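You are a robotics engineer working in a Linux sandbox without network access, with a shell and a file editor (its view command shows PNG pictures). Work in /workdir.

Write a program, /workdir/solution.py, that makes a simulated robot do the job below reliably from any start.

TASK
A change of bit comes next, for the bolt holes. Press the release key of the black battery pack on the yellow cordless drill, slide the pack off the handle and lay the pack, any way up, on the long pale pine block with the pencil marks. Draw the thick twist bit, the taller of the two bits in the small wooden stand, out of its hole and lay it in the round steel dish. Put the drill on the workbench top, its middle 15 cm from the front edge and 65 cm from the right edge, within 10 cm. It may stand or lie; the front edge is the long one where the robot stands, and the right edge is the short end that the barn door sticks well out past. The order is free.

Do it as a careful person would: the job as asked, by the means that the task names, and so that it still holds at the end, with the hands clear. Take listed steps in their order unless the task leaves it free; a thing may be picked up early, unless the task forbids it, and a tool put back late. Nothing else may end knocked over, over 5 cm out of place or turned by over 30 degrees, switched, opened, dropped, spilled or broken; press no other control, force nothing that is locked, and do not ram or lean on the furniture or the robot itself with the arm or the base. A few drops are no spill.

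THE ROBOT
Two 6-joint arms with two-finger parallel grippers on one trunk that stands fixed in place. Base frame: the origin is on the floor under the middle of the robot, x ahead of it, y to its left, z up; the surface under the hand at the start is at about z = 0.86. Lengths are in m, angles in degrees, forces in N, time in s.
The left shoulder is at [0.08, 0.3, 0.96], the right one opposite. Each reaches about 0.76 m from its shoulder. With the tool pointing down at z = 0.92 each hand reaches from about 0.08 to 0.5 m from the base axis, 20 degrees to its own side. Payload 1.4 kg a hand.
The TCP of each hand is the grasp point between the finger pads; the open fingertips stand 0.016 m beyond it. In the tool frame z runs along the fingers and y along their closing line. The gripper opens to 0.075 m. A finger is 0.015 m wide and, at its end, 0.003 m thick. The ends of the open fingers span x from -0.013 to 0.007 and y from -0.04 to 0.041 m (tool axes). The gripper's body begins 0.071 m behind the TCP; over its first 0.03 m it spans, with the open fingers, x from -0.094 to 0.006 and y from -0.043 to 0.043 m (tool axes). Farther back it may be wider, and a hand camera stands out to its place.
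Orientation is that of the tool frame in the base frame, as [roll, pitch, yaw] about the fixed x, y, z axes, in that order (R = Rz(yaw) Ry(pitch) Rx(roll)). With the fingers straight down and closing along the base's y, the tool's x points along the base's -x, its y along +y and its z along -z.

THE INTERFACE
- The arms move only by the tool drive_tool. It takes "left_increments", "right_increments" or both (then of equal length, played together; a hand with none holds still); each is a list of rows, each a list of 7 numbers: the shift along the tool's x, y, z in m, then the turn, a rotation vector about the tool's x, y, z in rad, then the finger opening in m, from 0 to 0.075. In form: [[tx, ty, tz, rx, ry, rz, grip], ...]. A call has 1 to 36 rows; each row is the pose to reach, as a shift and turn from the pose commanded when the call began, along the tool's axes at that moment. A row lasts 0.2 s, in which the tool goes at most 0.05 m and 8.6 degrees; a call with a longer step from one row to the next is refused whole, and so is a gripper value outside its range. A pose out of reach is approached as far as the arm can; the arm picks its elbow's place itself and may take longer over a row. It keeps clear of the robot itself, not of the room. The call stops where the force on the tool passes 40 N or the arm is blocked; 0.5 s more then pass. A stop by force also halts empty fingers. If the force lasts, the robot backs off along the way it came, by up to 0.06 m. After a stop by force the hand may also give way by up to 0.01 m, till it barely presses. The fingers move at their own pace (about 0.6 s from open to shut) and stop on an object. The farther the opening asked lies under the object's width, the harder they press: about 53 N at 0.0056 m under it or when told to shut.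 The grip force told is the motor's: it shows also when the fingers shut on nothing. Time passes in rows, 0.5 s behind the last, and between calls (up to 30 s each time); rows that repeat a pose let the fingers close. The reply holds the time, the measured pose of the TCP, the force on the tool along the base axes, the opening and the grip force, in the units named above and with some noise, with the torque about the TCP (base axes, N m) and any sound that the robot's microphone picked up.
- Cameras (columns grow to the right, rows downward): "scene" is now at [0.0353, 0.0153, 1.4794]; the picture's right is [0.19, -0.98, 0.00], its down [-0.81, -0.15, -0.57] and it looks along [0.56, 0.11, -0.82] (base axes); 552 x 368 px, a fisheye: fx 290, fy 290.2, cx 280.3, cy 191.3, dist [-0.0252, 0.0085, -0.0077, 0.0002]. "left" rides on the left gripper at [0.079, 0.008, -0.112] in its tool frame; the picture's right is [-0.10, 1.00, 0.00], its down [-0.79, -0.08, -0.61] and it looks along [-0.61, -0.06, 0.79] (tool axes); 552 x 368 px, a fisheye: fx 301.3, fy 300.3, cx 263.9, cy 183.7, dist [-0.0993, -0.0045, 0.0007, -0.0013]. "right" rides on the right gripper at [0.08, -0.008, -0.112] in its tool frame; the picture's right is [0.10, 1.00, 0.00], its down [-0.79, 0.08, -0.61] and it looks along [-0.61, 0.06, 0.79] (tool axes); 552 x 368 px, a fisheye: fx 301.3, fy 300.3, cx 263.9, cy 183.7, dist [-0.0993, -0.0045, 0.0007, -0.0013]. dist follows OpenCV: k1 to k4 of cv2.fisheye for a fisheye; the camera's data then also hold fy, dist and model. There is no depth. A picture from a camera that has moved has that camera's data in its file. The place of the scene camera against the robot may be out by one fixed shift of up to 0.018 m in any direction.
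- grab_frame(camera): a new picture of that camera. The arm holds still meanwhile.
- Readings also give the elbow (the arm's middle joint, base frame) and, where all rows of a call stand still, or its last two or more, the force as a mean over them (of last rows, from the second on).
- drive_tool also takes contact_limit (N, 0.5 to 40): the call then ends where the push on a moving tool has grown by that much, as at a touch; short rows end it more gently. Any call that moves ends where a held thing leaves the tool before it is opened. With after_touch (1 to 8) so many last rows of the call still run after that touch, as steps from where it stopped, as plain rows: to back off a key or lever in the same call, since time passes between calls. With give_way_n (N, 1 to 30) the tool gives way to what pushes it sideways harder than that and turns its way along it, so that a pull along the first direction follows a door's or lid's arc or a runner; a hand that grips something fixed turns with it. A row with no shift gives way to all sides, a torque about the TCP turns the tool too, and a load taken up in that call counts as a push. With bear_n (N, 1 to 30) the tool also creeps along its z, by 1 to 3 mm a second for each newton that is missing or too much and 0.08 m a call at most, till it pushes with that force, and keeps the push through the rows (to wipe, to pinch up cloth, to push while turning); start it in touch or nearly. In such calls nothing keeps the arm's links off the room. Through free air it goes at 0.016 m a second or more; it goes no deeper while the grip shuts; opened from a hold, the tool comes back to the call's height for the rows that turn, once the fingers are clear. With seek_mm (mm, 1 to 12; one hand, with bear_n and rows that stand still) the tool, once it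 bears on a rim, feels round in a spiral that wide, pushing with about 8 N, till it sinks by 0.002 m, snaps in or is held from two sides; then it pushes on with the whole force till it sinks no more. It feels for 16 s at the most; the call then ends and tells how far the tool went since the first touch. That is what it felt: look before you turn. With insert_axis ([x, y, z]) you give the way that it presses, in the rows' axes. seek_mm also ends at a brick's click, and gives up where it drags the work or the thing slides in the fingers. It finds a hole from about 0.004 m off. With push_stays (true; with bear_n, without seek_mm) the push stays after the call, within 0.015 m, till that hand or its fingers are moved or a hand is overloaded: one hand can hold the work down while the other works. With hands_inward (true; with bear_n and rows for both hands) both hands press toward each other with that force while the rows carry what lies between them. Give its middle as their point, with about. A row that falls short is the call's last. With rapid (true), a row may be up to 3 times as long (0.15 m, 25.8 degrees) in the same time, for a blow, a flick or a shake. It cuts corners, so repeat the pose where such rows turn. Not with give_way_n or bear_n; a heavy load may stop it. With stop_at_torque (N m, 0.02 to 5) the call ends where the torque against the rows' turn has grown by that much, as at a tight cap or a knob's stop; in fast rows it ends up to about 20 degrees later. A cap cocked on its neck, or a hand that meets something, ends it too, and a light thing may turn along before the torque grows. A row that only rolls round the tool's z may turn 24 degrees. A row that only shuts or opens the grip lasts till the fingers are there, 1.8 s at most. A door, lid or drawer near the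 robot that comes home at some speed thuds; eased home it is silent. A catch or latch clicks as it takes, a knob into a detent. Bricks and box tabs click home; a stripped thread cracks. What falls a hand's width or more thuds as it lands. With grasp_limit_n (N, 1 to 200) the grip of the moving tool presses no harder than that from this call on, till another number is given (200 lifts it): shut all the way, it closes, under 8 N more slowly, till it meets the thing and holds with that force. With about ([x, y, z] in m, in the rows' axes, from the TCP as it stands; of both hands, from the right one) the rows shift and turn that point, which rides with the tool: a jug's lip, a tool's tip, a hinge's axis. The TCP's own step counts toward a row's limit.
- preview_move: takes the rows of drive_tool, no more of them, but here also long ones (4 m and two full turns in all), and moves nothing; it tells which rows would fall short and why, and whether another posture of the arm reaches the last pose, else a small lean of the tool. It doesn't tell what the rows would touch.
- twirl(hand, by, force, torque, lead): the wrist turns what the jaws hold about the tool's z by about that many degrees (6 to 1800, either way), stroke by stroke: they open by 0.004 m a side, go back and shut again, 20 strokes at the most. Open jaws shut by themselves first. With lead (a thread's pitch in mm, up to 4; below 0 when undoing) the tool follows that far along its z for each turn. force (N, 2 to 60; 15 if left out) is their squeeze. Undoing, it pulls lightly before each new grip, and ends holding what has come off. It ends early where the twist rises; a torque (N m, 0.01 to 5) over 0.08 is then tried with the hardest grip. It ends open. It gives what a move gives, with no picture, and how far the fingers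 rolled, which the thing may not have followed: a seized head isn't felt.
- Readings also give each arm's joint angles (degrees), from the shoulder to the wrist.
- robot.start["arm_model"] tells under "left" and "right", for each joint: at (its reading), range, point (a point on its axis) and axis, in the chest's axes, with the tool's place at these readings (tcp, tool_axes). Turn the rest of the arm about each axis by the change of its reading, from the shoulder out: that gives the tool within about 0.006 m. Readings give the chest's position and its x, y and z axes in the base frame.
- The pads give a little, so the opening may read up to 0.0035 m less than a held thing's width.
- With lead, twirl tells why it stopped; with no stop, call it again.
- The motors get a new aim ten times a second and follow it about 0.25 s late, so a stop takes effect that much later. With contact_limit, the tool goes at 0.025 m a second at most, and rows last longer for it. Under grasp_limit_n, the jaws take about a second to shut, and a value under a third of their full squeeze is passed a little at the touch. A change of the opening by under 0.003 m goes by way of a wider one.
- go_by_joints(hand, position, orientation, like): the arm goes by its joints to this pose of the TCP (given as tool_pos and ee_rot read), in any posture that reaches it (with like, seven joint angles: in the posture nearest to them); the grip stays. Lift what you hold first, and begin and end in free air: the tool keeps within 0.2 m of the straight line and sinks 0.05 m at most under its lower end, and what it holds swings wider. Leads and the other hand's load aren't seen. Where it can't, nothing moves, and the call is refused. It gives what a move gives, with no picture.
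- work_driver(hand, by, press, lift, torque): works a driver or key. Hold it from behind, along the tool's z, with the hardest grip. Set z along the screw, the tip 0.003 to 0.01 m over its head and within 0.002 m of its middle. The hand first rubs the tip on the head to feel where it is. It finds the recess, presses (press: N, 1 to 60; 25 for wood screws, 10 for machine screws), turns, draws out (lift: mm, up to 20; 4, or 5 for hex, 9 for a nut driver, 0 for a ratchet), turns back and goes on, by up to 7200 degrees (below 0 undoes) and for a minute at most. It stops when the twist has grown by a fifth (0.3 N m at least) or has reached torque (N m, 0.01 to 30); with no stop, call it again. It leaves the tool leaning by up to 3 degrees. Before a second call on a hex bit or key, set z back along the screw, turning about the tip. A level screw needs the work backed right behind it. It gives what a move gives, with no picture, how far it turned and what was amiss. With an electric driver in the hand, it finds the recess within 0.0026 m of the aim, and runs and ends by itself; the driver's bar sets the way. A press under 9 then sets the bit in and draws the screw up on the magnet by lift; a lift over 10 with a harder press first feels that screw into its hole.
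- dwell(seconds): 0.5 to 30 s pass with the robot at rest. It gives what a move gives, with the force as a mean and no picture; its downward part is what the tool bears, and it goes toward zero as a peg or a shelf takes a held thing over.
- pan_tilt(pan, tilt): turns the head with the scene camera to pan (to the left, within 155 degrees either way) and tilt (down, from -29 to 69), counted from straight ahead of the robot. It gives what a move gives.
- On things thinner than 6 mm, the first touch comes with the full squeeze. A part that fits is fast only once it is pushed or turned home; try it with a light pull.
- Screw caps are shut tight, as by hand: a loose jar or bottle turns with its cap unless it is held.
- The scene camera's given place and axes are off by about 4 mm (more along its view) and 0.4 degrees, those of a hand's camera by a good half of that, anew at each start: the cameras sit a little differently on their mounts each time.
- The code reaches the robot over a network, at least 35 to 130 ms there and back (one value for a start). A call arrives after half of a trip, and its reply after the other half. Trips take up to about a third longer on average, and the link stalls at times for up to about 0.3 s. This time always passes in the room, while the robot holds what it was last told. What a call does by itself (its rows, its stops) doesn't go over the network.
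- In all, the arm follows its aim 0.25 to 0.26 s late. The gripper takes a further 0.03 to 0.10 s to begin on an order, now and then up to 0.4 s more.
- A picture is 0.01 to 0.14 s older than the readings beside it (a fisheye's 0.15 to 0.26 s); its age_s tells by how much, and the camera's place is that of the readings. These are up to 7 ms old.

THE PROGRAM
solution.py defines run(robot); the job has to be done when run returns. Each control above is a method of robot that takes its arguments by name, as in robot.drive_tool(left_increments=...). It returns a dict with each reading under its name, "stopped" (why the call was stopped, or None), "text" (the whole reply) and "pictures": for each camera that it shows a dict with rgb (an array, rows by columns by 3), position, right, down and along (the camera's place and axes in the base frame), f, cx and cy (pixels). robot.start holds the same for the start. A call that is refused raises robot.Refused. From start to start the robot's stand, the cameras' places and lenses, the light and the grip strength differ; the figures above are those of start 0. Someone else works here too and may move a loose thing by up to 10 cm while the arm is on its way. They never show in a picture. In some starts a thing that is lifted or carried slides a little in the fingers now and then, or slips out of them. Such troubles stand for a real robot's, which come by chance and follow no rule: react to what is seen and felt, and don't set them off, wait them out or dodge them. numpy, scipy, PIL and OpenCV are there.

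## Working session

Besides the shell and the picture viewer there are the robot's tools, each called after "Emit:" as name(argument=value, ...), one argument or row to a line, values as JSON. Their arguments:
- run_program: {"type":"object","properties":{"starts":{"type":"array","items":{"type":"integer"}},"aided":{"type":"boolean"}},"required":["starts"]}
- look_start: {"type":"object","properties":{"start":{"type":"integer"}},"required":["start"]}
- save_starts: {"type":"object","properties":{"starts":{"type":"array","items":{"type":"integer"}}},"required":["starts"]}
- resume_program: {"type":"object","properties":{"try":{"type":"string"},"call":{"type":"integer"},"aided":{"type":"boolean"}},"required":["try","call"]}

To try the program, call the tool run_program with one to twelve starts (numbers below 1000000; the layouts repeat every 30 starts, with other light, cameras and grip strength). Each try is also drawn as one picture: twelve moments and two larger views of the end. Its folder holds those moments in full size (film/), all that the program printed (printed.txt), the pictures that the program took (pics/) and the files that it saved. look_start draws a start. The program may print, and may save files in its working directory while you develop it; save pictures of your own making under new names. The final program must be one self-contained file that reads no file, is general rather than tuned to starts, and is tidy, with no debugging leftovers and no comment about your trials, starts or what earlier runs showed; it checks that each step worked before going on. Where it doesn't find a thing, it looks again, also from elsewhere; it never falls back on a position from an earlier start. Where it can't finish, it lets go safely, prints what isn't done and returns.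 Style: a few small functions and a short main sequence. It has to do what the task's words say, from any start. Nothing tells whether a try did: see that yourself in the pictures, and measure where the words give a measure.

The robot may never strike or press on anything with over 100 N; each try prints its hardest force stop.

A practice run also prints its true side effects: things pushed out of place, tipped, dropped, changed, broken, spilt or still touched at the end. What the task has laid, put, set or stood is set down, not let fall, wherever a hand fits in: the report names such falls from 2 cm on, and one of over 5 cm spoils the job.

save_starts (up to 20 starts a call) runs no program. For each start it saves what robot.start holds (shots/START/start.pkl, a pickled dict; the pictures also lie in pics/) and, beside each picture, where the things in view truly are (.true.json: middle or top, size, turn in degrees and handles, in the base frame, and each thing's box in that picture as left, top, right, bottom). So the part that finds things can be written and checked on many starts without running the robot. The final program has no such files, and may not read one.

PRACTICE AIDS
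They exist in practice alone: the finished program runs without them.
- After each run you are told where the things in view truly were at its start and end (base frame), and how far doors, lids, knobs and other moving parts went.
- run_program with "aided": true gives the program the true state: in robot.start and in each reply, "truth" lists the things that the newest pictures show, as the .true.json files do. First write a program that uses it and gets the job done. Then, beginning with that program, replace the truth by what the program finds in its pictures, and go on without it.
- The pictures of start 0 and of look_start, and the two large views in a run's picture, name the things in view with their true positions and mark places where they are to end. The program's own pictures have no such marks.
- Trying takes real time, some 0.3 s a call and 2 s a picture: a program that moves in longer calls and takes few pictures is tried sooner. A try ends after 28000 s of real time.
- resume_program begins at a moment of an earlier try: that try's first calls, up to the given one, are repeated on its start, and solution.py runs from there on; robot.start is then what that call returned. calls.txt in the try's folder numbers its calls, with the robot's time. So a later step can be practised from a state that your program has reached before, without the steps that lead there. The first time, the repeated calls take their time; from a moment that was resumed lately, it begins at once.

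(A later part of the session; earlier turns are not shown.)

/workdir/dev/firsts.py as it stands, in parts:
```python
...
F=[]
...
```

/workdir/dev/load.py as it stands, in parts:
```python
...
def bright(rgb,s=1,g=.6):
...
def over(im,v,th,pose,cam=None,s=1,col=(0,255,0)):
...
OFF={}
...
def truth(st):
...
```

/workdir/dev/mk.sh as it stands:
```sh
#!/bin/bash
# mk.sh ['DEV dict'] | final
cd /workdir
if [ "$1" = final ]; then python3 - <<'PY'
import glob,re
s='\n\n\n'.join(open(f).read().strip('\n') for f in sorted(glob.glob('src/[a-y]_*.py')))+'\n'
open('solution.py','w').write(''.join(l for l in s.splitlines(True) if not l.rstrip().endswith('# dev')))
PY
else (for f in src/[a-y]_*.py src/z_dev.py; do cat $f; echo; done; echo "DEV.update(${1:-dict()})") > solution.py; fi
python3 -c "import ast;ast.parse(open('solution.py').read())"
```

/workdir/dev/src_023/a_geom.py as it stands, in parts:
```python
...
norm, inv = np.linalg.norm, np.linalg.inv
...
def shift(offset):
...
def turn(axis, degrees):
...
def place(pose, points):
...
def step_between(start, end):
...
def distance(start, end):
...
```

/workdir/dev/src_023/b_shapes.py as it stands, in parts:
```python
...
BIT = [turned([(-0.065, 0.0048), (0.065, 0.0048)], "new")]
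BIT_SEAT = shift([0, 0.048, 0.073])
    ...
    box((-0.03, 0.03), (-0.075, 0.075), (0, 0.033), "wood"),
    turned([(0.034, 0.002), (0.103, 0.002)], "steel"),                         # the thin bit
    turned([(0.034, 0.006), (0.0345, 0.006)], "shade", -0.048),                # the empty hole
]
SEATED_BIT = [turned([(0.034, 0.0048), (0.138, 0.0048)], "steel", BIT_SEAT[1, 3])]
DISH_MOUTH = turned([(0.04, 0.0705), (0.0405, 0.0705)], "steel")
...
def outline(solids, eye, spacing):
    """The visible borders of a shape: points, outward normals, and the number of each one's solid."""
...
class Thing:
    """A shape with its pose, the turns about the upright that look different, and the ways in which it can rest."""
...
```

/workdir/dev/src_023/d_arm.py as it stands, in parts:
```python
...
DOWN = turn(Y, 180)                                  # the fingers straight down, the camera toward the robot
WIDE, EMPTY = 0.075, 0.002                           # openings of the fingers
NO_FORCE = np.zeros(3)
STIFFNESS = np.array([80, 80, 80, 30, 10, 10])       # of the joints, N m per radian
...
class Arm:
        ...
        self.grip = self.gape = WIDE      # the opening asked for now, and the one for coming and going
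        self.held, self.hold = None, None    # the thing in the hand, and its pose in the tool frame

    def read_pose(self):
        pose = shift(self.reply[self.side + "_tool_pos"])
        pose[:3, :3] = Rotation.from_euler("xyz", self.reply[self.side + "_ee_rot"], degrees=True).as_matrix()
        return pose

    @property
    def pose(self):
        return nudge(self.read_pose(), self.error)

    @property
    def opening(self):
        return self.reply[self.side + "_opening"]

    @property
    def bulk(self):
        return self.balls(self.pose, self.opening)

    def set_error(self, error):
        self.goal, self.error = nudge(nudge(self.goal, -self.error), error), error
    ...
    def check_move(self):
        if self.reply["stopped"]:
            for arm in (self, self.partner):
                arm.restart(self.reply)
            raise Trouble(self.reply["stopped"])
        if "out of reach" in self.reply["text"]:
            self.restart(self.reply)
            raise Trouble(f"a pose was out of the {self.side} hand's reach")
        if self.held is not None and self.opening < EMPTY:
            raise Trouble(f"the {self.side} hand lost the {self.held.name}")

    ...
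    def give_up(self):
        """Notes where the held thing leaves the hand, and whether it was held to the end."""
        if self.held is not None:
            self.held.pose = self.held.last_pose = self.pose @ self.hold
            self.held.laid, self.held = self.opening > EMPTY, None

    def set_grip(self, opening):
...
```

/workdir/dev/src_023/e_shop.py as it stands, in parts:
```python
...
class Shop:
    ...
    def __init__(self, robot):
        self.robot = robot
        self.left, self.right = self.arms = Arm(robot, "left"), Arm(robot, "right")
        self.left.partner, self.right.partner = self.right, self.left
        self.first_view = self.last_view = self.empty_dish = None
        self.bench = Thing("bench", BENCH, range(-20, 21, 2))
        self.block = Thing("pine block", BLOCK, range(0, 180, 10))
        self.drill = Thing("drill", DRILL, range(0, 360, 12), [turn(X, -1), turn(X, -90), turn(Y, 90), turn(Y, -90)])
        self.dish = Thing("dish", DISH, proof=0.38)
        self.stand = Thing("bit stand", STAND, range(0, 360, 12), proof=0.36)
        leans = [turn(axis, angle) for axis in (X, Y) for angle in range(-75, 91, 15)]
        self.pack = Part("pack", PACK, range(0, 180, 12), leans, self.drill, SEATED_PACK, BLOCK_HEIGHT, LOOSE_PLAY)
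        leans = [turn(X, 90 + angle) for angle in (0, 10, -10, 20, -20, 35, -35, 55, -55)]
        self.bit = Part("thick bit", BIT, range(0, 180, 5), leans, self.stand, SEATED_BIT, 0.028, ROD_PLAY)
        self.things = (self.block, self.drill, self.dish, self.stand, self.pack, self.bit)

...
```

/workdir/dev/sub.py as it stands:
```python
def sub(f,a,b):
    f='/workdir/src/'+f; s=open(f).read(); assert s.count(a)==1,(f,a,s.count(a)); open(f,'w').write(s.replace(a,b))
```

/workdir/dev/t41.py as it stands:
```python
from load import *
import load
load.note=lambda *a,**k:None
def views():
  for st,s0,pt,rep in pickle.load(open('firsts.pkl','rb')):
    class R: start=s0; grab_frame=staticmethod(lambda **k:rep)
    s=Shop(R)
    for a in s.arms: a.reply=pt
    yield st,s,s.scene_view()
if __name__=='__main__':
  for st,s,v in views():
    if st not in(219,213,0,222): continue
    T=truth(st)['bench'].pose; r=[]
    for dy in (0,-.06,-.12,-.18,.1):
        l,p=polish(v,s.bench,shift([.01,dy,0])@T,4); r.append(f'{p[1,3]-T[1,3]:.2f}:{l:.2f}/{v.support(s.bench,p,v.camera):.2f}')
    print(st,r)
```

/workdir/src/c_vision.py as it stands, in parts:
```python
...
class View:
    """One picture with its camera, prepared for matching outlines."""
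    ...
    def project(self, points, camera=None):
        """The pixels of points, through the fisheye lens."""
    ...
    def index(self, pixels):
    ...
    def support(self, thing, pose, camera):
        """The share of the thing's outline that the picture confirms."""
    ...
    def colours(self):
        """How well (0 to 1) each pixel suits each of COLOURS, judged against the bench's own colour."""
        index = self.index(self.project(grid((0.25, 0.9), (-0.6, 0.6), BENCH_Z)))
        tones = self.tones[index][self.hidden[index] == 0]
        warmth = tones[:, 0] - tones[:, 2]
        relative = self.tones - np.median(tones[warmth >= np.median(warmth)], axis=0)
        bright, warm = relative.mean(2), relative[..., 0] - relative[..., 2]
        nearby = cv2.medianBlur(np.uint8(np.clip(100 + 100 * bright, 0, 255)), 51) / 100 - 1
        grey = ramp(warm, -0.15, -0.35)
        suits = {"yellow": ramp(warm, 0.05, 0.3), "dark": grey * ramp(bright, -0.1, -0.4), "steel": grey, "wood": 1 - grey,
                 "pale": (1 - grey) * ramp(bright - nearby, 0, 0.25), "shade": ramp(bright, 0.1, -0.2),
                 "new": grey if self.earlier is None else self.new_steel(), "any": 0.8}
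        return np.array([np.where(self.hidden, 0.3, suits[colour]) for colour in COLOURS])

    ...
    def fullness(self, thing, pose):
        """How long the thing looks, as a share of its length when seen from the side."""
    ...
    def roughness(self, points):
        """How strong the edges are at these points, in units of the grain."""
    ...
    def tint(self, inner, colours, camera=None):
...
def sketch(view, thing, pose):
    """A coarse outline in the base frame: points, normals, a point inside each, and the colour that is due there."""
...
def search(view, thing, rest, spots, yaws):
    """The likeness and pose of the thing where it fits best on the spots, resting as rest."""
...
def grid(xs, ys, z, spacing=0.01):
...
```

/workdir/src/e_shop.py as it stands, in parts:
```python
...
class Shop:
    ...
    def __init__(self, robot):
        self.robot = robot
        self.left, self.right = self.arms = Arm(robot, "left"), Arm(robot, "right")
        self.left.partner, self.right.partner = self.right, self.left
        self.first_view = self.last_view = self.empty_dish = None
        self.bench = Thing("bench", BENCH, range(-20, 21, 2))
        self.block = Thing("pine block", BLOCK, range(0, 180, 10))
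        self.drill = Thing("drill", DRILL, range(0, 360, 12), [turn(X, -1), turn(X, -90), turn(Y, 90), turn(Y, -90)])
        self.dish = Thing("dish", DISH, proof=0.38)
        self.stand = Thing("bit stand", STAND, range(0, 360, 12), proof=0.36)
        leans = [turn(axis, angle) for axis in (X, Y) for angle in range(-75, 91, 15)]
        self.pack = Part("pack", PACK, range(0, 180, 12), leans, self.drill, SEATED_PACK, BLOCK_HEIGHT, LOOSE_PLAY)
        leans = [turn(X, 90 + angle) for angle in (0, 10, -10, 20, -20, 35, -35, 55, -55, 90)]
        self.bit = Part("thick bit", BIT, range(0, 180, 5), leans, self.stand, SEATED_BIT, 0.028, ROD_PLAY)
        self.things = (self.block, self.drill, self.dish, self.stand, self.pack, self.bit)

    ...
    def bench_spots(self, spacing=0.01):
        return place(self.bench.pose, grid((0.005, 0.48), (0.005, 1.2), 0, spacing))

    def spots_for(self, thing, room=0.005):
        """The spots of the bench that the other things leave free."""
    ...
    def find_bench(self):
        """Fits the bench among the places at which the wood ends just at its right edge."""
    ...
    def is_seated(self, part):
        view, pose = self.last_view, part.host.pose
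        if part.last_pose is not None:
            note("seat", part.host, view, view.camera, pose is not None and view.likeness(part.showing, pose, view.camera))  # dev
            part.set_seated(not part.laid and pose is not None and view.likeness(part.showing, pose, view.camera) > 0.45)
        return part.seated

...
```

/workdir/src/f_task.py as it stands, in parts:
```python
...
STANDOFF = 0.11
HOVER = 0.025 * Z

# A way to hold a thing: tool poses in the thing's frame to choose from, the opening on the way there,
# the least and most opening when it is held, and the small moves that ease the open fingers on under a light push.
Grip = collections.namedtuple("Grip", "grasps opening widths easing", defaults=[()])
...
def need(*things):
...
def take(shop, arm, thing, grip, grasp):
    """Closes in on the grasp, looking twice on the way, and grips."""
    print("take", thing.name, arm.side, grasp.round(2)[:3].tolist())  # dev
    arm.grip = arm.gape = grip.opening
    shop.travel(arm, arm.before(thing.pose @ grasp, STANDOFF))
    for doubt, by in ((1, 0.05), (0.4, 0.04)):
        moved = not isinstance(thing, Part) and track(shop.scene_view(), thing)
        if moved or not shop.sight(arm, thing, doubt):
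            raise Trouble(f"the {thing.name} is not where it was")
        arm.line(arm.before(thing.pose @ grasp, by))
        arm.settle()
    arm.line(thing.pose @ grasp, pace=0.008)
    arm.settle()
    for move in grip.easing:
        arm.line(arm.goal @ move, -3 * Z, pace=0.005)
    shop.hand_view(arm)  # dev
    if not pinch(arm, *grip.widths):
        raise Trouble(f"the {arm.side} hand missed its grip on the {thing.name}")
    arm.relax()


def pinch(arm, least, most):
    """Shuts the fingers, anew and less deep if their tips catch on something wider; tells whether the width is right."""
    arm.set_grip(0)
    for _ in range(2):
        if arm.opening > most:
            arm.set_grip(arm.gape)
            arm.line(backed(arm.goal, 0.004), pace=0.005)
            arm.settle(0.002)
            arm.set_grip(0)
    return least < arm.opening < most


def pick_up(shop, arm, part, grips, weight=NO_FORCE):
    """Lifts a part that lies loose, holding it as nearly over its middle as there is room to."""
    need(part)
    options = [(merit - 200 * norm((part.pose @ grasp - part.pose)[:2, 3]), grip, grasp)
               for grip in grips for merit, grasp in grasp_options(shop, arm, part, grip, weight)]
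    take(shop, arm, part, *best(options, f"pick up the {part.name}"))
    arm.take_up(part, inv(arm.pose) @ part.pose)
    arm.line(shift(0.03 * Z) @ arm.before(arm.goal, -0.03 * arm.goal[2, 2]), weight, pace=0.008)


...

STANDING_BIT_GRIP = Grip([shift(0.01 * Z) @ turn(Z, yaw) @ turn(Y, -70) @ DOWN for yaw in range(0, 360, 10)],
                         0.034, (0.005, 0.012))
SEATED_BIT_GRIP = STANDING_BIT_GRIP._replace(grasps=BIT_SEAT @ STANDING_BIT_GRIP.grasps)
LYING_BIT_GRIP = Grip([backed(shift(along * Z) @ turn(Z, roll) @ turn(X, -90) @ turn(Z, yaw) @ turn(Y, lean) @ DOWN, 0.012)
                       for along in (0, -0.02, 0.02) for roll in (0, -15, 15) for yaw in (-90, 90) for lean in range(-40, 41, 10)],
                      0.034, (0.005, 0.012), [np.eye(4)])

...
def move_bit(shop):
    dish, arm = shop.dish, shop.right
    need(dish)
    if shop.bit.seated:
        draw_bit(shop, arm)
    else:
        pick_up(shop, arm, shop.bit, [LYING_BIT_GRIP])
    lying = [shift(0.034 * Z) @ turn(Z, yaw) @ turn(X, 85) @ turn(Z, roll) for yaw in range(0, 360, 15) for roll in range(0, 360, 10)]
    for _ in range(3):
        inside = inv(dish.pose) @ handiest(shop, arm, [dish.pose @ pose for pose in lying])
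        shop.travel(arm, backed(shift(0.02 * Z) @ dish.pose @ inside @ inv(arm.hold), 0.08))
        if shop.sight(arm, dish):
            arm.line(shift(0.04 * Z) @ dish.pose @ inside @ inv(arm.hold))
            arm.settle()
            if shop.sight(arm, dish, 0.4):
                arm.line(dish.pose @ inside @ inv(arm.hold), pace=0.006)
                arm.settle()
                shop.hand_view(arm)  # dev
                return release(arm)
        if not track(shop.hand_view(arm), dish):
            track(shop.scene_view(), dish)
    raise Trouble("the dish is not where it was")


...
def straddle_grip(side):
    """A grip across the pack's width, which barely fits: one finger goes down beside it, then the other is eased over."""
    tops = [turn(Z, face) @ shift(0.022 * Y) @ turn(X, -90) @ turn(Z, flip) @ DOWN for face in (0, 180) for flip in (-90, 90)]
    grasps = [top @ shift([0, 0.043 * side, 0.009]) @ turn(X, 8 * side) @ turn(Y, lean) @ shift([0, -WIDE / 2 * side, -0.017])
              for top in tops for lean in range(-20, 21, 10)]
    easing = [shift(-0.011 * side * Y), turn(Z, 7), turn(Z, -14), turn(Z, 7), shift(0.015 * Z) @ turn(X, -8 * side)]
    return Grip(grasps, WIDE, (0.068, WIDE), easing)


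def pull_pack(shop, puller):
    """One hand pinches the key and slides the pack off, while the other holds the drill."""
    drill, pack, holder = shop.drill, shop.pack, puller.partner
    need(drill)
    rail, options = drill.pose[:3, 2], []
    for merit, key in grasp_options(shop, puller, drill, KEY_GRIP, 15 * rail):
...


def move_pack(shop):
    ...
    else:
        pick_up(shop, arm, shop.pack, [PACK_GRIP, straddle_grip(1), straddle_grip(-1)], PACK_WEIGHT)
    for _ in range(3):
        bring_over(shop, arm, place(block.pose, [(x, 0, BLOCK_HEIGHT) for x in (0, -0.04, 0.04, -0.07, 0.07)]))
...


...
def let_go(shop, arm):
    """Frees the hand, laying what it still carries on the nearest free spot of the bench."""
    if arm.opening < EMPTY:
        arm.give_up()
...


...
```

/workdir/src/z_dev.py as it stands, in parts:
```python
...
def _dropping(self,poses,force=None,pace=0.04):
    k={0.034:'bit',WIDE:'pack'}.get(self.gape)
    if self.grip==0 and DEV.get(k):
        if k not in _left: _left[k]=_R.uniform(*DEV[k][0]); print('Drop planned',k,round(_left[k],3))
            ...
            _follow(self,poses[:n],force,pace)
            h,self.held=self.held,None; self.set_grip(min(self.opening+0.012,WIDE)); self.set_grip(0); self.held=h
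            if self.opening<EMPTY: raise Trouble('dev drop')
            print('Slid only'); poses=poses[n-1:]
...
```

Emit:
resume_program(
  try="025_start4",
  call=252,
  aided=true,
)

```text
start 4: the program ran to its end; ended at 740 s after 92 calls; force stops 0; side effects: bit stand was pushed out of place; picture: runs/028_start4/film.png
truly, at the start (base frame, m): cordless drill middle [0.67, 0.075, 0.918], turned -180.0 degrees; black battery pack middle [0.67, 0.199, 0.924], turned -180.0 degrees; pine test block middle [0.46, 0.34, 0.879], turned -90.0 degrees; 3/8 inch twist bit middle [0.53, -0.112, 0.933], turned 180.0 degrees; steel parts dish middle [0.485, -0.309, 0.88], turned 180.0 degrees; workbench top top [0.645, 0.34, 0.86], turned -180.0 degrees; bit stand middle [0.53, -0.16, 0.877], turned -90.0 degrees; 1/8 inch pilot bit middle [0.53, -0.16, 0.915], turned 180.0 degrees; black battery pack release key middle [0.67, 0.177, 0.97], turned to -0.0 degrees (shut 0.0, open 9.0); drill trigger middle [0.67, 0.062, 0.935], slid to -0.0 (shut 0.0, open 0.009); hex bolt middle [0.632, -0.338, 0.888], turned -163.0 degrees; drill direction switch middle [0.665, 0.039, 0.923], slid to 0.005 (shut -0.005, open 0.005); hex bolt middle [0.652, -0.273, 0.866], turned -109.0 degrees; hex bolt middle [0.653, -0.221, 0.866], turned 83.0 degrees; drill clutch collar middle [0.67, 0.003, 0.992], turned to 0.0 degrees (shut 0.0, open 240.0); hex bolt middle [0.652, -0.154, 0.866], turned -143.0 degrees
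truly, at the end (base frame, m): cordless drill middle [0.53, 0.052, 0.918], turned 148.0 degrees; black battery pack middle [0.515, 0.214, 0.887], turned 173.0 degrees; pine test block middle [0.46, 0.351, 0.879], turned -91.0 degrees; 3/8 inch twist bit middle [0.474, -0.322, 0.887], turned -145.0 degrees; steel parts dish middle [0.495, -0.316, 0.88], turned -171.0 degrees; workbench top top [0.645, 0.34, 0.86], turned -180.0 degrees
truly, parts that move: black battery pack release key turns from 0 (shut) to 9 (open) degrees: -0 at the start, -0 to 9 on the way, -0 at the end; drill trigger slides from 0 (shut) to 9 (open) mm: -0 at the start, -0 to -0 on the way, -0 at the end; drill direction switch slides from -5 (shut) to 5 (open) mm: 5 at the start, 5 to 5 on the way, 5 at the end; drill clutch collar turns from 0 (shut) to 240 (open) degrees: 0 at the start, 0 to 0 on the way, 0 at the end; drill gear slider slides from 0 (shut) to 12 (open) mm: -0 at the start, -0 to -0 on the way, -0 at the end; drill chuck turns from 0 (shut) to 360 (open) degrees: 0 at the start, 0 to 0 on the way, 0 at the end; chuck sleeve turns from 0 (shut) to 180 (open) degrees: 0 at the start, 0 to 0 on the way, 0 at the end
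Setback: the left hand missed its grip on the pack
Setback: the left hand missed its grip on the pack
Setback: the left hand missed its grip on the pack
Not done: the pack is not on the pine block
```

```bash
cd /workdir/dev; for r in 027_start11 028_start4; do grep -B1 "f\[ *0  *0 -3\]\|^take" ../runs/$r/trace.txt | grep -v "^--\|^best" | sed 's/ f\[[^]]*\]//; s/  */ /g; s/\b0\.\([0-9]\)/.\1/g; s/^#[0-9]* t[0-9]* l //; s/ D\[.*//' | cut -c1-90 | head -16; done
```

```text
take pack left [[.0, .99, -.14, .01], [.0, .14, .99, -.04], [1.0, -.0, -.0, .0]]
[.489 .229 .927] e[-1 0 -2][0 0 0] F[-3 1 -1] o75.0
[.492 .232 .923] e[-8 0 -6][1 1 0] F[-6 -1 2] o74.9
[.493 .234 .923] e[-7 2 -7][1 1 1] F[-6 -1 2] o74.9
[.501 .23 .922] e[0 -2 -7][0 0 -1] F[1 1 2] o75.0 P[494 232 888 -164 89]
[.496 .232 .923] e[-5 0 -6][1 1 0] F[-4 0 1] o74.9 P[492 232 887 -164 89]
[.504 .233 .922] e[2 2 8][1 -2 0] F[-4 0 5] o74.9 P[496 232 890 -163 91]
[.51 .23 .94] e[8 -1 26][0 -4 0] F[-1 1 12] o19.4
take pack left [[.02, .99, .14, -.01], [-.17, .14, -.98, .03], [-.98, -.0, .17, -.0]]
[.523 .23 .926] e[0 0 1][0 0 0] F[0 1 2] o75.0
[.53 .233 .923] e[-3 0 -4][1 1 0] F[-7 2 1] o75.0 P[526 235 888 -161 90] blk[511 344 879 -
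[.531 .235 .922] e[-2 1 -5][1 1 1] F[0 0 4] o74.9
[.535 .23 .923] e[1 -3 -4][1 0 -1] F[-5 -1 2] o75.0
[.534 .232 .922] e[0 -1 -4][1 1 1] F[4 0 5] o75.0
[.535 .235 .925] e[-2 3 13][2 -1 0] F[-7 0 7] o74.9
[.542 .23 .942] e[5 -2 30][1 -4 0] F[-4 -2 13] o23.2 P[550 236 896 -160 94]
take pack left [[-.0, .99, -.14, .01], [-.0, -.14, -.99, .04], [-1.0, -.0, .0, -.0]]
[.404 .229 .925] e[5 -2 2][0 -1 0] F[0 0 4] o74.9
[.409 .226 .922] e[0 -1 -3][0 0 0] F[-5 0 3] o75.1 P[417 238 889 159 90]
[.41 .227 .922] e[1 0 -3][0 0 2] F[-3 1 4] o75.1 P[417 237 889 157 90]
[.408 .225 .922] e[-1 -2 -3][0 0 -1] F[2 0 6] o75.1 P[415 236 890 163 90]
[.408 .225 .922] e[-1 -2 -3][0 0 1] F[-2 0 4] o75.1
[.413 .223 .92 ] e[2 -4 10][-2 -2 1] F[-3 2 10] o75.1 P[418 235 891 162 90]
[.409 .222 .938] e[-2 -5 28][-2 -2 0] F[-4 2 18] o24.1 P[428 229 893 161 90]
take pack left [[-.02, .99, -.14, .01], [-.17, -.14, -.98, .03], [-.98, -.0, .17, -.0]]
[.427 .209 .924] e[-1 0 0][0 0 0] F[0 0 1] o75.1
[.435 .207 .921] e[-3 0 -5][0 1 0] F[-4 -1 1] o75.1 P[447 221 889 170 90]
[.436 .209 .921] e[-2 2 -5][0 0 1] F[-3 1 1] o75.1
[.438 .204 .92 ] e[0 -3 -7][-1 1 -1] F[3 0 3] o75.1
[.436 .207 .922] e[-2 0 -5][0 0 0] F[-4 2 1] o75.1 P[445 221 888 170 90]
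[.445 .206 .918] e[4 -4 6][-1 -2 -1] F[-3 0 5] o75.1 P[451 220 890 170 90]
[.449 .206 .938] e[8 -4 26][-2 -4 0] F[-5 2 13] o20.2
```

```bash
cd /workdir/dev; python3 - <<'PY'
from sub import sub
s=open('../src/f_task.py').read()
a=s.index('    grasps = [top @'); b=s.index('def pull_pack')
s=s[:a]+'''    tip = shift([0, WIDE / 2 * side, 0.017])
    grasps = [top @ shift([0, 0.044 * side, 0.012]) @ turn(X, 14 * side) @ turn(Y, lean) @ inv(tip)
              for top in tops for lean in range(-20, 21, 10)]
    easing = [shift(-0.018 * side * Y), tip @ turn(X, -16 * side) @ inv(tip), turn(Z, 6), turn(Z, -12), turn(Z, 6) @ SET_ON]
    return Grip(grasps, WIDE, (0.068, WIDE), easing)


'''+s[b:]
open('../src/f_task.py','w').write(s)
sub('f_task.py','arm.goal @ move, -3 * Z, pace','arm.goal @ move, pace')
sub('f_task.py','[np.eye(4)])','[SET_ON])')
sub('f_task.py','HOVER = 0.025 * Z\n','HOVER = 0.025 * Z\nSET_ON = shift(0.012 * Z)\n')
sub('f_task.py',' on under a light push.',' on.')
PY
cd ..; dev/mk.sh "dict(skip=['move_bit'],init=lambda s:(setattr(s.pack,'last_pose',shift([.5,.27,1])),s.pack.set_seated(False),s.bit.set_seated(False),setattr(s,'bit_is_home',lambda:True),globals().update(TRIES=2)))"
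```

```text
(no output)
```

Emit:
resume_program(
  try="025_start11",
  call=171,
  aided=true,
)

```text
start 11: the program ran to its end; ended at 465 s after 43 calls; force stops 0; side effects: 3/8 inch twist bit was let fall 3 cm into its place; picture: runs/029_start11/film.png
truly, at the start (base frame, m): cordless drill middle [0.72, 0.075, 0.918], turned -180.0 degrees; black battery pack middle [0.72, 0.199, 0.924], turned -180.0 degrees; pine test block middle [0.51, 0.34, 0.879], turned -90.0 degrees; 3/8 inch twist bit middle [0.58, -0.112, 0.933], turned 180.0 degrees; steel parts dish middle [0.535, -0.309, 0.88], turned 180.0 degrees; workbench top top [0.695, 0.34, 0.86], turned -180.0 degrees; bit stand middle [0.58, -0.16, 0.877], turned -90.0 degrees; 1/8 inch pilot bit middle [0.58, -0.16, 0.915], turned 180.0 degrees; hex bolt middle [0.682, -0.338, 0.888], turned -163.0 degrees; hex bolt middle [0.702, -0.273, 0.866], turned -109.0 degrees; hex bolt middle [0.703, -0.221, 0.866], turned 83.0 degrees; hex bolt middle [0.702, -0.154, 0.866], turned -143.0 degrees; hex nut middle [0.738, -0.332, 0.864], turned 180.0 degrees; hex nut middle [0.751, -0.244, 0.864], turned -134.0 degrees; hex nut middle [0.768, -0.269, 0.864], turned -157.0 degrees; flat washer middle [0.786, -0.322, 0.861], turned -169.0 degrees
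truly, at the end (base frame, m): cordless drill middle [0.524, 0.062, 0.918], turned 169.0 degrees; black battery pack middle [0.464, 0.339, 0.925], turned -138.0 degrees; pine test block middle [0.51, 0.34, 0.879], turned -90.0 degrees; 3/8 inch twist bit middle [0.528, -0.299, 0.886], turned 45.0 degrees; steel parts dish middle [0.534, -0.308, 0.88], turned -180.0 degrees; workbench top top [0.695, 0.34, 0.86], turned -180.0 degrees
truly, parts that move: drill trigger slides from 0 (shut) to 9 (open) mm: -0 at the start, -0 to -0 on the way, -0 at the end; drill direction switch slides from -5 (shut) to 5 (open) mm: 5 at the start, 5 to 5 on the way, 5 at the end; drill chuck turns from 0 (shut) to 360 (open) degrees: -0 at the start, -0 to -0 on the way, -0 at the end; chuck sleeve turns from 0 (shut) to 180 (open) degrees: 0 at the start, 0 to 0 on the way, 0 at the end; drill clutch collar turns from 0 (shut) to 240 (open) degrees: 0 at the start, 0 to 0 on the way, 0 at the end
All done.
```

Emit:
resume_program(
  try="025_start4",
  call=252,
  aided=true,
)

```text
start 4: the program ran to its end; ended at 664 s after 59 calls; force stops 0; side effects: bit stand was pushed out of place; picture: runs/030_start4/film.png
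truly, at the start (base frame, m): cordless drill middle [0.67, 0.075, 0.918], turned -180.0 degrees; black battery pack middle [0.67, 0.199, 0.924], turned -180.0 degrees; pine test block middle [0.46, 0.34, 0.879], turned -90.0 degrees; 3/8 inch twist bit middle [0.53, -0.112, 0.933], turned 180.0 degrees; steel parts dish middle [0.485, -0.309, 0.88], turned 180.0 degrees; workbench top top [0.645, 0.34, 0.86], turned -180.0 degrees; bit stand middle [0.53, -0.16, 0.877], turned -90.0 degrees; 1/8 inch pilot bit middle [0.53, -0.16, 0.915], turned 180.0 degrees; black battery pack release key middle [0.67, 0.177, 0.97], turned to -0.0 degrees (shut 0.0, open 9.0); drill trigger middle [0.67, 0.062, 0.935], slid to -0.0 (shut 0.0, open 0.009); hex bolt middle [0.632, -0.338, 0.888], turned -163.0 degrees; drill direction switch middle [0.665, 0.039, 0.923], slid to 0.005 (shut -0.005, open 0.005); hex bolt middle [0.652, -0.273, 0.866], turned -109.0 degrees; hex bolt middle [0.653, -0.221, 0.866], turned 83.0 degrees; drill clutch collar middle [0.67, 0.003, 0.992], turned to 0.0 degrees (shut 0.0, open 240.0); hex bolt middle [0.652, -0.154, 0.866], turned -143.0 degrees
truly, at the end (base frame, m): cordless drill middle [0.515, 0.058, 0.918], turned 166.0 degrees; black battery pack middle [0.456, 0.237, 0.887], turned 159.0 degrees; pine test block middle [0.46, 0.351, 0.879], turned -91.0 degrees; 3/8 inch twist bit middle [0.474, -0.322, 0.887], turned -145.0 degrees; steel parts dish middle [0.495, -0.316, 0.88], turned -171.0 degrees; workbench top top [0.645, 0.34, 0.86], turned -180.0 degrees
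truly, parts that move: black battery pack release key turns from 0 (shut) to 9 (open) degrees: -0 at the start, -0 to -0 on the way, -0 at the end; drill trigger slides from 0 (shut) to 9 (open) mm: -0 at the start, -0 to -0 on the way, -0 at the end; drill direction switch slides from -5 (shut) to 5 (open) mm: 5 at the start, 5 to 5 on the way, 5 at the end; drill clutch collar turns from 0 (shut) to 240 (open) degrees: 0 at the start, 0 to 0 on the way, 0 at the end; drill chuck turns from 0 (shut) to 360 (open) degrees: 0 at the start, 0 to 0 on the way, 0 at the end; chuck sleeve turns from 0 (shut) to 180 (open) degrees: 0 at the start, 0 to 0 on the way, 0 at the end
Setback: the left hand missed its grip on the pack
Setback: stopped in row 4 (left hand): the held thing left the tool; the commanded pose is now the measured one
Setback: the left hand missed its grip on the pack
Not done: the pack is not on the pine block
```

```bash
cd /workdir/dev; python3 - <<'PY'
from sub import sub
sub('e_shop.py','55, -55, 90)]','55, -55, -90)]')
sub('f_task.py','[LYING_BIT_GRIP])','[LYING_BIT_GRIP if shop.bit.pose[2, 2] < 0.95 else STANDING_BIT_GRIP])')
sub('f_task.py','''    else:
        pick_up(shop, arm, shop.bit''','''    else:
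        need(shop.bit)
        pick_up(shop, arm, shop.bit''')
sub('f_task.py','''    else:
        pick_up(shop, arm, shop.pack''','''    else:
        need(shop.pack)
        pick_up(shop, arm, shop.pack''')
sub('f_task.py','''    need(part)
''','')
sub('f_task.py','''    arm.set_grip(0)
    for _ in range(2):''','''    shut = max(least - FULL_SQUEEZE, 0)
    arm.set_grip(shut)
    for _ in range(2):''')
sub('f_task.py','            arm.set_grip(0)\n','            arm.set_grip(shut)\n')
sub('f_task.py','if arm.opening < EMPTY:','if arm.is_empty:')
sub('d_arm.py','WIDE, EMPTY = 0.075, 0.002                           # openings of the fingers\n','''WIDE = 0.075                                         # the fingers' full opening
FULL_SQUEEZE = 0.008                                 # so far under a thing's width, the fingers press their hardest
''')
sub('d_arm.py','self.held is not None and self.opening < EMPTY','self.held is not None and self.is_empty')
sub('d_arm.py','= self.opening > EMPTY, None','= not self.is_empty, None')
sub('d_arm.py','''    @property
    def bulk''','''    @property
    def is_empty(self):
        return self.opening < self.grip + 0.002

    @property
    def bulk''')
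sub('z_dev.py','if self.grip==0 and','if self.grip<self.gape and')
sub('z_dev.py','h,self.held=self.held,None; self.set_grip(min(self.opening+0.012,WIDE)); self.set_grip(0)','g=self.grip; h,self.held=self.held,None; self.set_grip(min(self.opening+0.012,WIDE)); self.set_grip(g)')
sub('z_dev.py','self.opening<EMPTY','self.is_empty')
PY
cd ..; grep -n EMPTY src/*; dev/mk.sh "dict(skip=['move_drill','move_pack'],init=lambda s:(setattr(s.bit,'last_pose',shift([.41,-.19,1])),setattr(s,'empty_dish',2),setattr(s,'first_view',View([f for f in _pk.load(open('/workdir/dev/firsts.pkl','rb')) if f[0]==8][0][3]['pictures']['scene'])),globals().update(TRIES=3)))"
```

```text
(no output)
```

Emit:
resume_program(
  try="025_start8",
  call=31,
  aided=true,
)

```text
start 8: the program ran to its end; ended at 123 s after 16 calls; force stops 0; side effects: twist bit was dropped, not set down; 3/8 inch twist bit was let fall 15 cm into its place; picture: runs/031_start8/film.png
truly, at the start (base frame, m): cordless drill middle [0.62, -0.025, 0.918], turned -180.0 degrees; black battery pack middle [0.62, 0.099, 0.924], turned -180.0 degrees; pine test block middle [0.41, 0.24, 0.879], turned -90.0 degrees; 3/8 inch twist bit middle [0.48, -0.212, 0.933], turned 180.0 degrees; steel parts dish middle [0.435, -0.409, 0.88], turned 180.0 degrees; workbench top top [0.595, 0.24, 0.86], turned -180.0 degrees; bit stand middle [0.48, -0.26, 0.877], turned -90.0 degrees; 9/16 inch spanner middle [0.665, 0.395, 0.864], turned -172.0 degrees; hex bolt middle [0.603, -0.321, 0.866], turned 83.0 degrees; hex bolt middle [0.602, -0.254, 0.866], turned -143.0 degrees; hex bolt middle [0.582, -0.438, 0.888], turned -163.0 degrees; hex nut middle [0.651, -0.344, 0.864], turned -134.0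 degrees; hex nut middle [0.638, -0.432, 0.864], turned 180.0 degrees; drill gear slider middle [0.62, -0.133, 0.916], slid to -0.0 (shut 0.0, open 0.012); lag screw middle [0.718, 0.327, 0.866], turned -93.0 degrees; hex nut middle [0.668, -0.369, 0.864], turned -157.0 degrees
truly, at the end (base frame, m): cordless drill middle [0.62, -0.025, 0.918], turned -180.0 degrees; black battery pack middle [0.62, 0.099, 0.924], turned -180.0 degrees; pine test block middle [0.41, 0.24, 0.879], turned -90.0 degrees; 3/8 inch twist bit middle [0.409, -0.189, 0.925], turned -180.0 degrees; steel parts dish middle [0.435, -0.409, 0.88], turned 180.0 degrees; workbench top top [0.595, 0.24, 0.86], turned -180.0 degrees; 1/8 inch pilot bit middle [0.478, -0.261, 0.915], turned -179.0 degrees; bit stand middle [0.478, -0.261, 0.877], turned -89.0 degrees; safety goggles middle [0.42, 0.84, 0.897], turned -80.0 degrees; hex bolt middle [0.582, -0.438, 0.888], turned -163.0 degrees
truly, parts that move: drill gear slider slides from 0 (shut) to 12 (open) mm: -0 at the start, -0 to -0 on the way, -0 at the end; black battery pack release key turns from 0 (shut) to 9 (open) degrees: -0 at the start, -0 to -0 on the way, -0 at the end; drill clutch collar turns from 0 (shut) to 240 (open) degrees: 0 at the start, 0 to 0 on the way, 0 at the end; drill chuck turns from 0 (shut) to 360 (open) degrees: 0 at the start, 0 to 0 on the way, 0 at the end; chuck sleeve turns from 0 (shut) to 180 (open) degrees: 0 at the start, 0 to 0 on the way, 0 at the end; drill direction switch slides from -5 (shut) to 5 (open) mm: 5 at the start, 5 to 5 on the way, 5 at the end; drill trigger slides from 0 (shut) to 9 (open) mm: -0 at the start, -0 to -0 on the way, -0 at the end
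Setback: there is no safe way to take the bit
Setback: there is no safe way to take the bit
Setback: there is no safe way to take the bit
Not done: the thick bit is not in the dish
```

```bash
cd /workdir/dev; grep "seat\|find thick\|best" ../runs/031_start8/trace.txt | head -4; grep "seat\|find thick\|best" ../runs/025_start8/trace.txt | sed -n 3,6p; python3 nm.py 31 8 1 1.3 6
```

```text
[6] seat bit stand [0.716 0.194 0.86 ] [  0.   0. -87.] 0.60
best take the bit -inf
[11] seat bit stand [0.715 0.194 0.86 ] [  0.   0. -89.] 0.53
best take the bit -inf
[14] seat bit stand [ 0.474 -0.247  0.86 ] [0. 0. 1.] 0.11
[15] find thick bit 
[16] find thick bit  0.44 0.39 0.37
[17] find thick bit [ 0.368 -0.691  0.865] [73. 63. 63.] 0.74 0.37
```

View /workdir/pics/m.png

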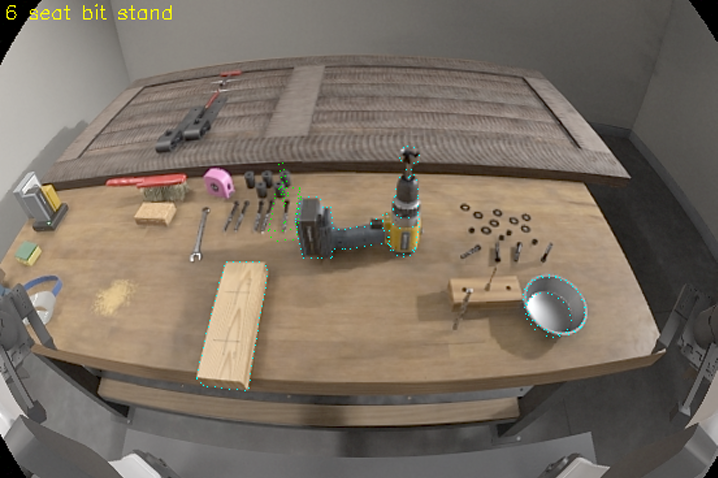

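```bash
cd /workdir/dev; python3 firsts.py | cut -c1-20; cat > t44.py <<'P'
from t41 import *
from multiprocessing import Pool
V=list(views())
def job(i):
    st,s,v=V[i]; s.last_view=v; s.find_bench(); T=truth(st); row=[st]
    for n in ('block','drill','dish','stand'):
        th=getattr(s,n); sp=s.spots_for(th); mid=place(T[n].pose,th.solids[0].middle)
        a,p=search(v,th,th.rests[0],sp,th.yaws)
        far=sp[norm((sp-mid)[:,:2],axis=1)>.06]
        b,q=search(v,th,th.rests[0],far,th.yaws)
        if q is not None and distance(p,q)<.02: b=0
        e=step_between(T[n].pose,p); bad=norm(e[:3])>.035 or (n in('stand','drill') and abs(e[5])>.1)
        row+=[a*100*(1-2*bad),b*100,(a-b)*100, 0 if not b else 100*v.support(th,q,v.camera), 100*v.support(th,p,v.camera)]; th.pose=p
    return row
with Pool(2) as P: A=np.array(P.map(job,range(len(V))))
for k,n in enumerate(('block','drill','dish','stand')):
    B=A[:,1+5*k:6+5*k]; print(n,'true,false,lead,falsesup,truesup min',B.min(0).round(),'max',B.max(0).round())
P
time python3 t44.py
```

```text
33 [0, 8, 1, 3, 2, 4
block true,false,lead,falsesup,truesup min [94. 73.  8. 44. 68.] max [118. 107.  37.  67.  84.]
drill true,false,lead,falsesup,truesup min [72.  0. 19.  0. 38.] max [83. 56. 77. 26. 48.]
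dish true,false,lead,falsesup,truesup min [93. 54. 34. 12. 50.] max [105.  62.  51.  28.  63.]
stand true,false,lead,falsesup,truesup min [73. 59.  7. 23. 47.] max [85. 72. 20. 41. 58.]
real	4m3.358s
user	7m24.860s
sys	0m1.331s
```

```bash
cd /workdir/dev; cat > t45.py <<'P'
from t41 import *
from multiprocessing import Pool
V=list(views())
def job(i):
    st,s,v=V[i]; s.last_view=v; s.find_bench(); T=truth(st)
    off=s.bench.pose@inv(T['bench'].pose)
    for n in ('block','drill','dish'): getattr(s,n).pose=off@T[n].pose
    th=s.stand; sp=s.spots_for(th); near=norm((sp-T['stand'].pose[:3,3])[:,:2],axis=1)<.06
    return [search(v,th,th.rests[0],x,th.yaws)[1] for x in (sp[near],sp[~near])]
if __name__=='__main__':
    with Pool(2) as P: pickle.dump(P.map(job,range(len(V))),open('standfalse.pkl','wb'))
P
python3 t45.py; cat > t46.py <<'P'
from t41 import *
import collections
R=[];C=collections.Counter()
for (st,s,v),ps in zip(views(),pickle.load(open('standfalse.pkl','rb'))):
    r=[]
    for p in ps:
        P,N,I,c=sketch(v,s.stand,p)
        top=place(p,grid((-.022,.023),(-.068,.069),.034,.004))
        r+=[v.support(s.stand,p,v.camera),v.tint(I,c),v.tint(top,3),v.tint(top,4),np.median(v.roughness(top))/10]
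    R.append(r); C[tuple(((ps[1][:2,3]-OFF[st%30][:2])*20).round()/20)]+=1
R=np.array(R)*100; print('sup tint wood pale rough | false'); print(R.mean(0).round(),R.min(0).round(),R.max(0).round(),sep='\n'); print([(tuple(map(float,k)),n) for k,n in C.items()])
P
python3 t46.py
```

```text
sup tint wood pale rough | false
[ 52.  55. 100.  78.  27.  33.  65.  72.  32.  45.]
[ 47.  52. 100.  73.  22.  23.  46.  46.   7.  11.]
[ 58.  58. 100.  81.  32.  41.  74. 100.  93.  69.]
[((0.75, 0.05), 16), ((0.8, 0.35), 4), ((0.75, 0.35), 1), ((0.85, 0.1), 3), ((0.75, 0.3), 2), ((0.85, 0.35), 2), ((0.8, 0.3), 4), ((0.85, 0.4), 1)]
```

```bash
cd /workdir/dev; cat > t47.py <<'P'
from t41 import *
R=[]
for (st,s,v),ps in zip(views(),pickle.load(open('standfalse.pkl','rb'))):
    r=[]
    for p in ps:
        th=s.stand; eye=place(inv(p),v.camera[:3,3]); P,N,k=outline(th.solids,eye,.009); P2,N2,I,c=sketch(v,th,p)
        r+=[v.tint(I[k==j],c[k==j]) for j in range(5)]
    R.append(r)
print(np.bincount(k),(np.nanmean(R,0)*100).round())
P
python3 t47.py 2>&1 | tail -1
```

```text
[45 30 12  4 23] [ 74. 100.   0.  93.   1.  44.  95.  54.  84.  78.]
```

```bash
cd /workdir/dev; python3 - <<'PY'
from sub import sub
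sub('b_shapes.py','(0.103, 0.002)], "steel"),                         #','(0.103, 0.002)], "any"),                           #')
sub('b_shapes.py','(0.138, 0.0048)], "steel"','(0.138, 0.0048)], "any"')
sub('c_vision.py','"any": 0.8','"any": 0.5')
sub('e_shop.py','view.camera) > 0.45)','view.camera) > 0.62)')
sub('e_shop.py','grid((0.005, 0.48), (0.005, 1.2), 0, spacing)','grid((0.015, 0.48), (0.03, 1.2), 0, spacing)')
PY
sed -i "s/for n in ('block','drill','dish','stand'):/for n in ('block','drill'): getattr(s,n).pose=s.bench.pose@inv(T['bench'].pose)@T[n].pose\n    for n in ('dish','stand'):/; s/enumerate(('block','drill','dish','stand'))/enumerate(('dish','stand'))/" t44.py; python3 t44.py
```

```text
dish true,false,lead,falsesup,truesup min [88. 48. 31. 13. 50.] max [99. 58. 50. 29. 63.]
stand true,false,lead,falsesup,truesup min [84. 65. 14. 25. 46.] max [94. 73. 26. 36. 58.]
```

```bash
cd /workdir/dev; sed "s/for n in ('block','drill'): getattr.*/pass/; s/('dish','stand')/('block',)/g; s/axis=1)>.06/axis=1)>.2/" t44.py > t48.py; python3 t48.py; cd ..; dev/mk.sh "dict(skip=['move_drill','move_pack'],init=lambda s:(s.bit.set_seated(False),setattr(s.bit,'last_pose',shift([.41,-.19,1])),setattr(s,'empty_dish',2),setattr(s,'first_view',View([f for f in _pk.load(open('/workdir/dev/firsts.pkl','rb')) if f[0]==8][0][3]['pictures']['scene'])),globals().update(TRIES=3)))"
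```

```text
block true,false,lead,falsesup,truesup min [94. 60. 32. 37. 66.] max [117.  81.  52.  48.  84.]
```

Emit:
resume_program(
  try="025_start8",
  call=31,
  aided=true,
)

```text
start 8: the program ran to its end; ended at 183 s after 44 calls; force stops 0; side effects: twist bit was dropped, not set down; 3/8 inch twist bit was let fall 15 cm into its place; picture: runs/032_start8/film.png
truly, at the start (base frame, m): cordless drill middle [0.62, -0.025, 0.918], turned -180.0 degrees; black battery pack middle [0.62, 0.099, 0.924], turned -180.0 degrees; pine test block middle [0.41, 0.24, 0.879], turned -90.0 degrees; 3/8 inch twist bit middle [0.48, -0.212, 0.933], turned 180.0 degrees; steel parts dish middle [0.435, -0.409, 0.88], turned 180.0 degrees; workbench top top [0.595, 0.24, 0.86], turned -180.0 degrees; bit stand middle [0.48, -0.26, 0.877], turned -90.0 degrees; 9/16 inch spanner middle [0.665, 0.395, 0.864], turned -172.0 degrees; hex bolt middle [0.603, -0.321, 0.866], turned 83.0 degrees; hex bolt middle [0.602, -0.254, 0.866], turned -143.0 degrees; hex bolt middle [0.582, -0.438, 0.888], turned -163.0 degrees; hex nut middle [0.651, -0.344, 0.864], turned -134.0 degrees; hex nut middle [0.638, -0.432, 0.864], turned 180.0 degrees; drill gear slider middle [0.62, -0.133, 0.916], slid to -0.0 (shut 0.0, open 0.012); lag screw middle [0.718, 0.327, 0.866], turned -93.0 degrees; hex nut middle [0.668, -0.369, 0.864], turned -157.0 degrees
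truly, at the end (base frame, m): cordless drill middle [0.62, -0.025, 0.918], turned -180.0 degrees; black battery pack middle [0.62, 0.099, 0.924], turned -180.0 degrees; pine test block middle [0.41, 0.24, 0.879], turned -90.0 degrees; 3/8 inch twist bit middle [0.409, -0.189, 0.925], turned -180.0 degrees; steel parts dish middle [0.435, -0.409, 0.88], turned 180.0 degrees; workbench top top [0.595, 0.24, 0.86], turned -180.0 degrees; 1/8 inch pilot bit middle [0.478, -0.261, 0.915], turned -179.0 degrees; bit stand middle [0.478, -0.261, 0.877], turned -89.0 degrees; safety goggles middle [0.42, 0.84, 0.897], turned -80.0 degrees; hex bolt middle [0.582, -0.438, 0.888], turned -163.0 degrees
truly, parts that move: drill gear slider slides from 0 (shut) to 12 (open) mm: -0 at the start, -0 to -0 on the way, -0 at the end; chuck sleeve turns from 0 (shut) to 180 (open) degrees: 0 at the start, 0 to 0 on the way, 0 at the end; drill clutch collar turns from 0 (shut) to 240 (open) degrees: 0 at the start, 0 to 0 on the way, 0 at the end
Setback: the right hand did not get to its goal
Setback: the thick bit is not where it was
Setback: the thick bit is not where it was
Not done: the thick bit is not in the dish
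```

```bash
cd /workdir/dev; grep "seat\|find thick\|best\|sight" ../runs/032_start8/trace.txt | head -9 | cut -c1-130; cat > t49.py <<'P'
from load import *
L=pickle.load(open('../runs/032_start8/log.pkl','rb'))
pic=[e['rep']['pictures']['scene'] for e in L[1:] if e.get('call')=='grab_frame'][0]
f=View([f for f in pickle.load(open('firsts.pkl','rb')) if f[0]==8][0][3]['pictures']['scene'])
v=View(pic,earlier=f); th=Thing('b',BIT)
l,p=search(v,th,np.eye(4),grid((.36,.45),(-.22,-.13),.86,.007),[0]); print(l,p[:3,3],v.support(th,p,v.camera),v.fullness(th,p))
im=bright(pic['rgb'],5); u=v.project(p[:3,3]).astype(int); c=lambda im:im[5*(u[1]-35):5*(u[1]+35),5*(u[0]-35):5*(u[0]+35)]
a=c(im).copy(); over(im,v,th,p,s=5); n=cv2.resize(np.uint8(255*v.colours[6]),None,fx=5,fy=5)
cv2.imwrite('../pics/m.png',np.hstack([a,c(im),c(np.dstack([n]*3))]))
P
python3 t49.py
```

```text
[6] seat bit stand [ 0.474 -0.247  0.86 ] [0. 0. 2.] 0.34
[7] find thick bit 
[8] find thick bit  0.52 0.50 0.49
[9] find thick bit  0.67 0.52 0.45
[14] seat bit stand [ 0.473 -0.248  0.86 ] [0. 0. 2.] 0.36
[15] find thick bit 
[16] find thick bit [ 0.401 -0.336  0.893] [56. 87. 87.] 0.59 0.58 0.55
best pick up the thick bit -1.5
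[17] sight thick bit [ 0.38  -0.335  0.929] [ 82. 109.  53.] 0.38 [-10  11   2][-1.5  1.5  4. ]Traceback (most recent call last):
  File "/workdir/dev/t49.py", line 3, in <module>
    pic=[e['rep']['pictures']['scene'] for e in L[1:] if e.get('call')=='grab_frame'][0]
         ~~~~~~~~~~~~~~~~~~~~^^^^^^^^^
KeyError: 'scene'
```

View /workdir/pics/m.png

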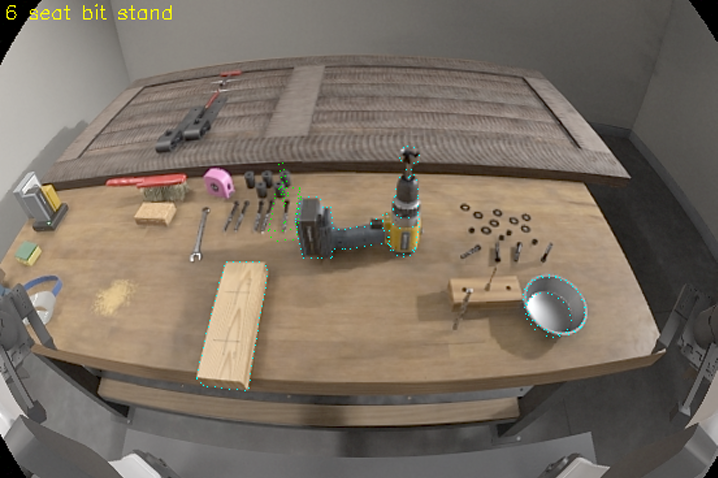

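```bash
cd /workdir/dev; sed -i "s/=='grab_frame'\]\[0\]/=='grab_frame' and e['kw']['camera']=='scene'][0]/" t49.py; python3 t49.py
```

```text
0.521520142423865 [ 0.43710734 -0.19262439  0.925     ] 0.29332456219792374 0.6670675295516967
```

View /workdir/pics/m.png

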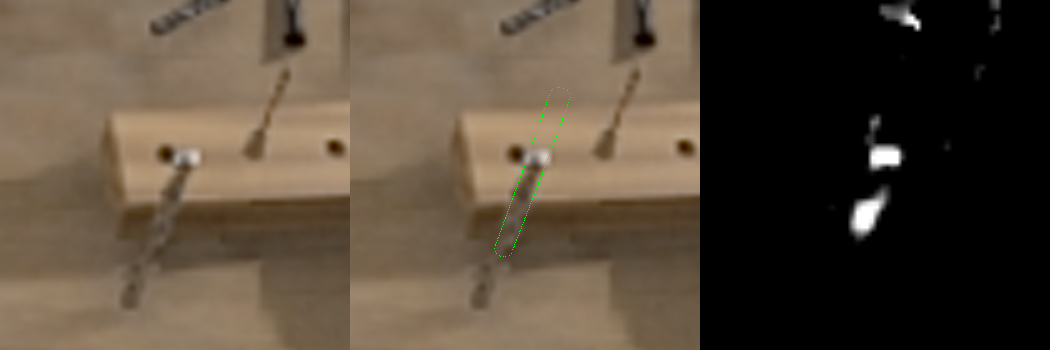

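```bash
cd /workdir/dev; python3 - <<'PY'
from sub import sub
sub('e_shop.py','55, -55, -90)]','55, -55)]')
sub('f_task.py','[LYING_BIT_GRIP if shop.bit.pose[2, 2] < 0.95 else STANDING_BIT_GRIP])','[LYING_BIT_GRIP])')
sub('f_task.py','        need(shop.bit)\n','')
sub('f_task.py','        need(shop.pack)\n','')
sub('f_task.py','''as there is room to."""
''','''as there is room to."""
    need(part)
''')
sub('f_task.py','''STANDING_BIT_GRIP = Grip([shift(0.01 * Z) @ turn(Z, yaw) @ turn(Y, -70) @ DOWN for yaw in range(0, 360, 10)],
                         0.034, (0.005, 0.012))
SEATED_BIT_GRIP = STANDING_BIT_GRIP._replace(grasps=BIT_SEAT @ STANDING_BIT_GRIP.grasps)
''','''SEATED_BIT_GRIP = Grip([BIT_SEAT @ shift(0.01 * Z) @ turn(Z, yaw) @ turn(Y, -70) @ DOWN for yaw in range(0, 360, 10)],
                       0.034, (0.005, 0.012))
''')
PY
cd ..; dev/mk.sh "dict(bit=[(.02,.045),(.36,.44)],pack=[(.085,.12)])"
```

```text
(no output)
```

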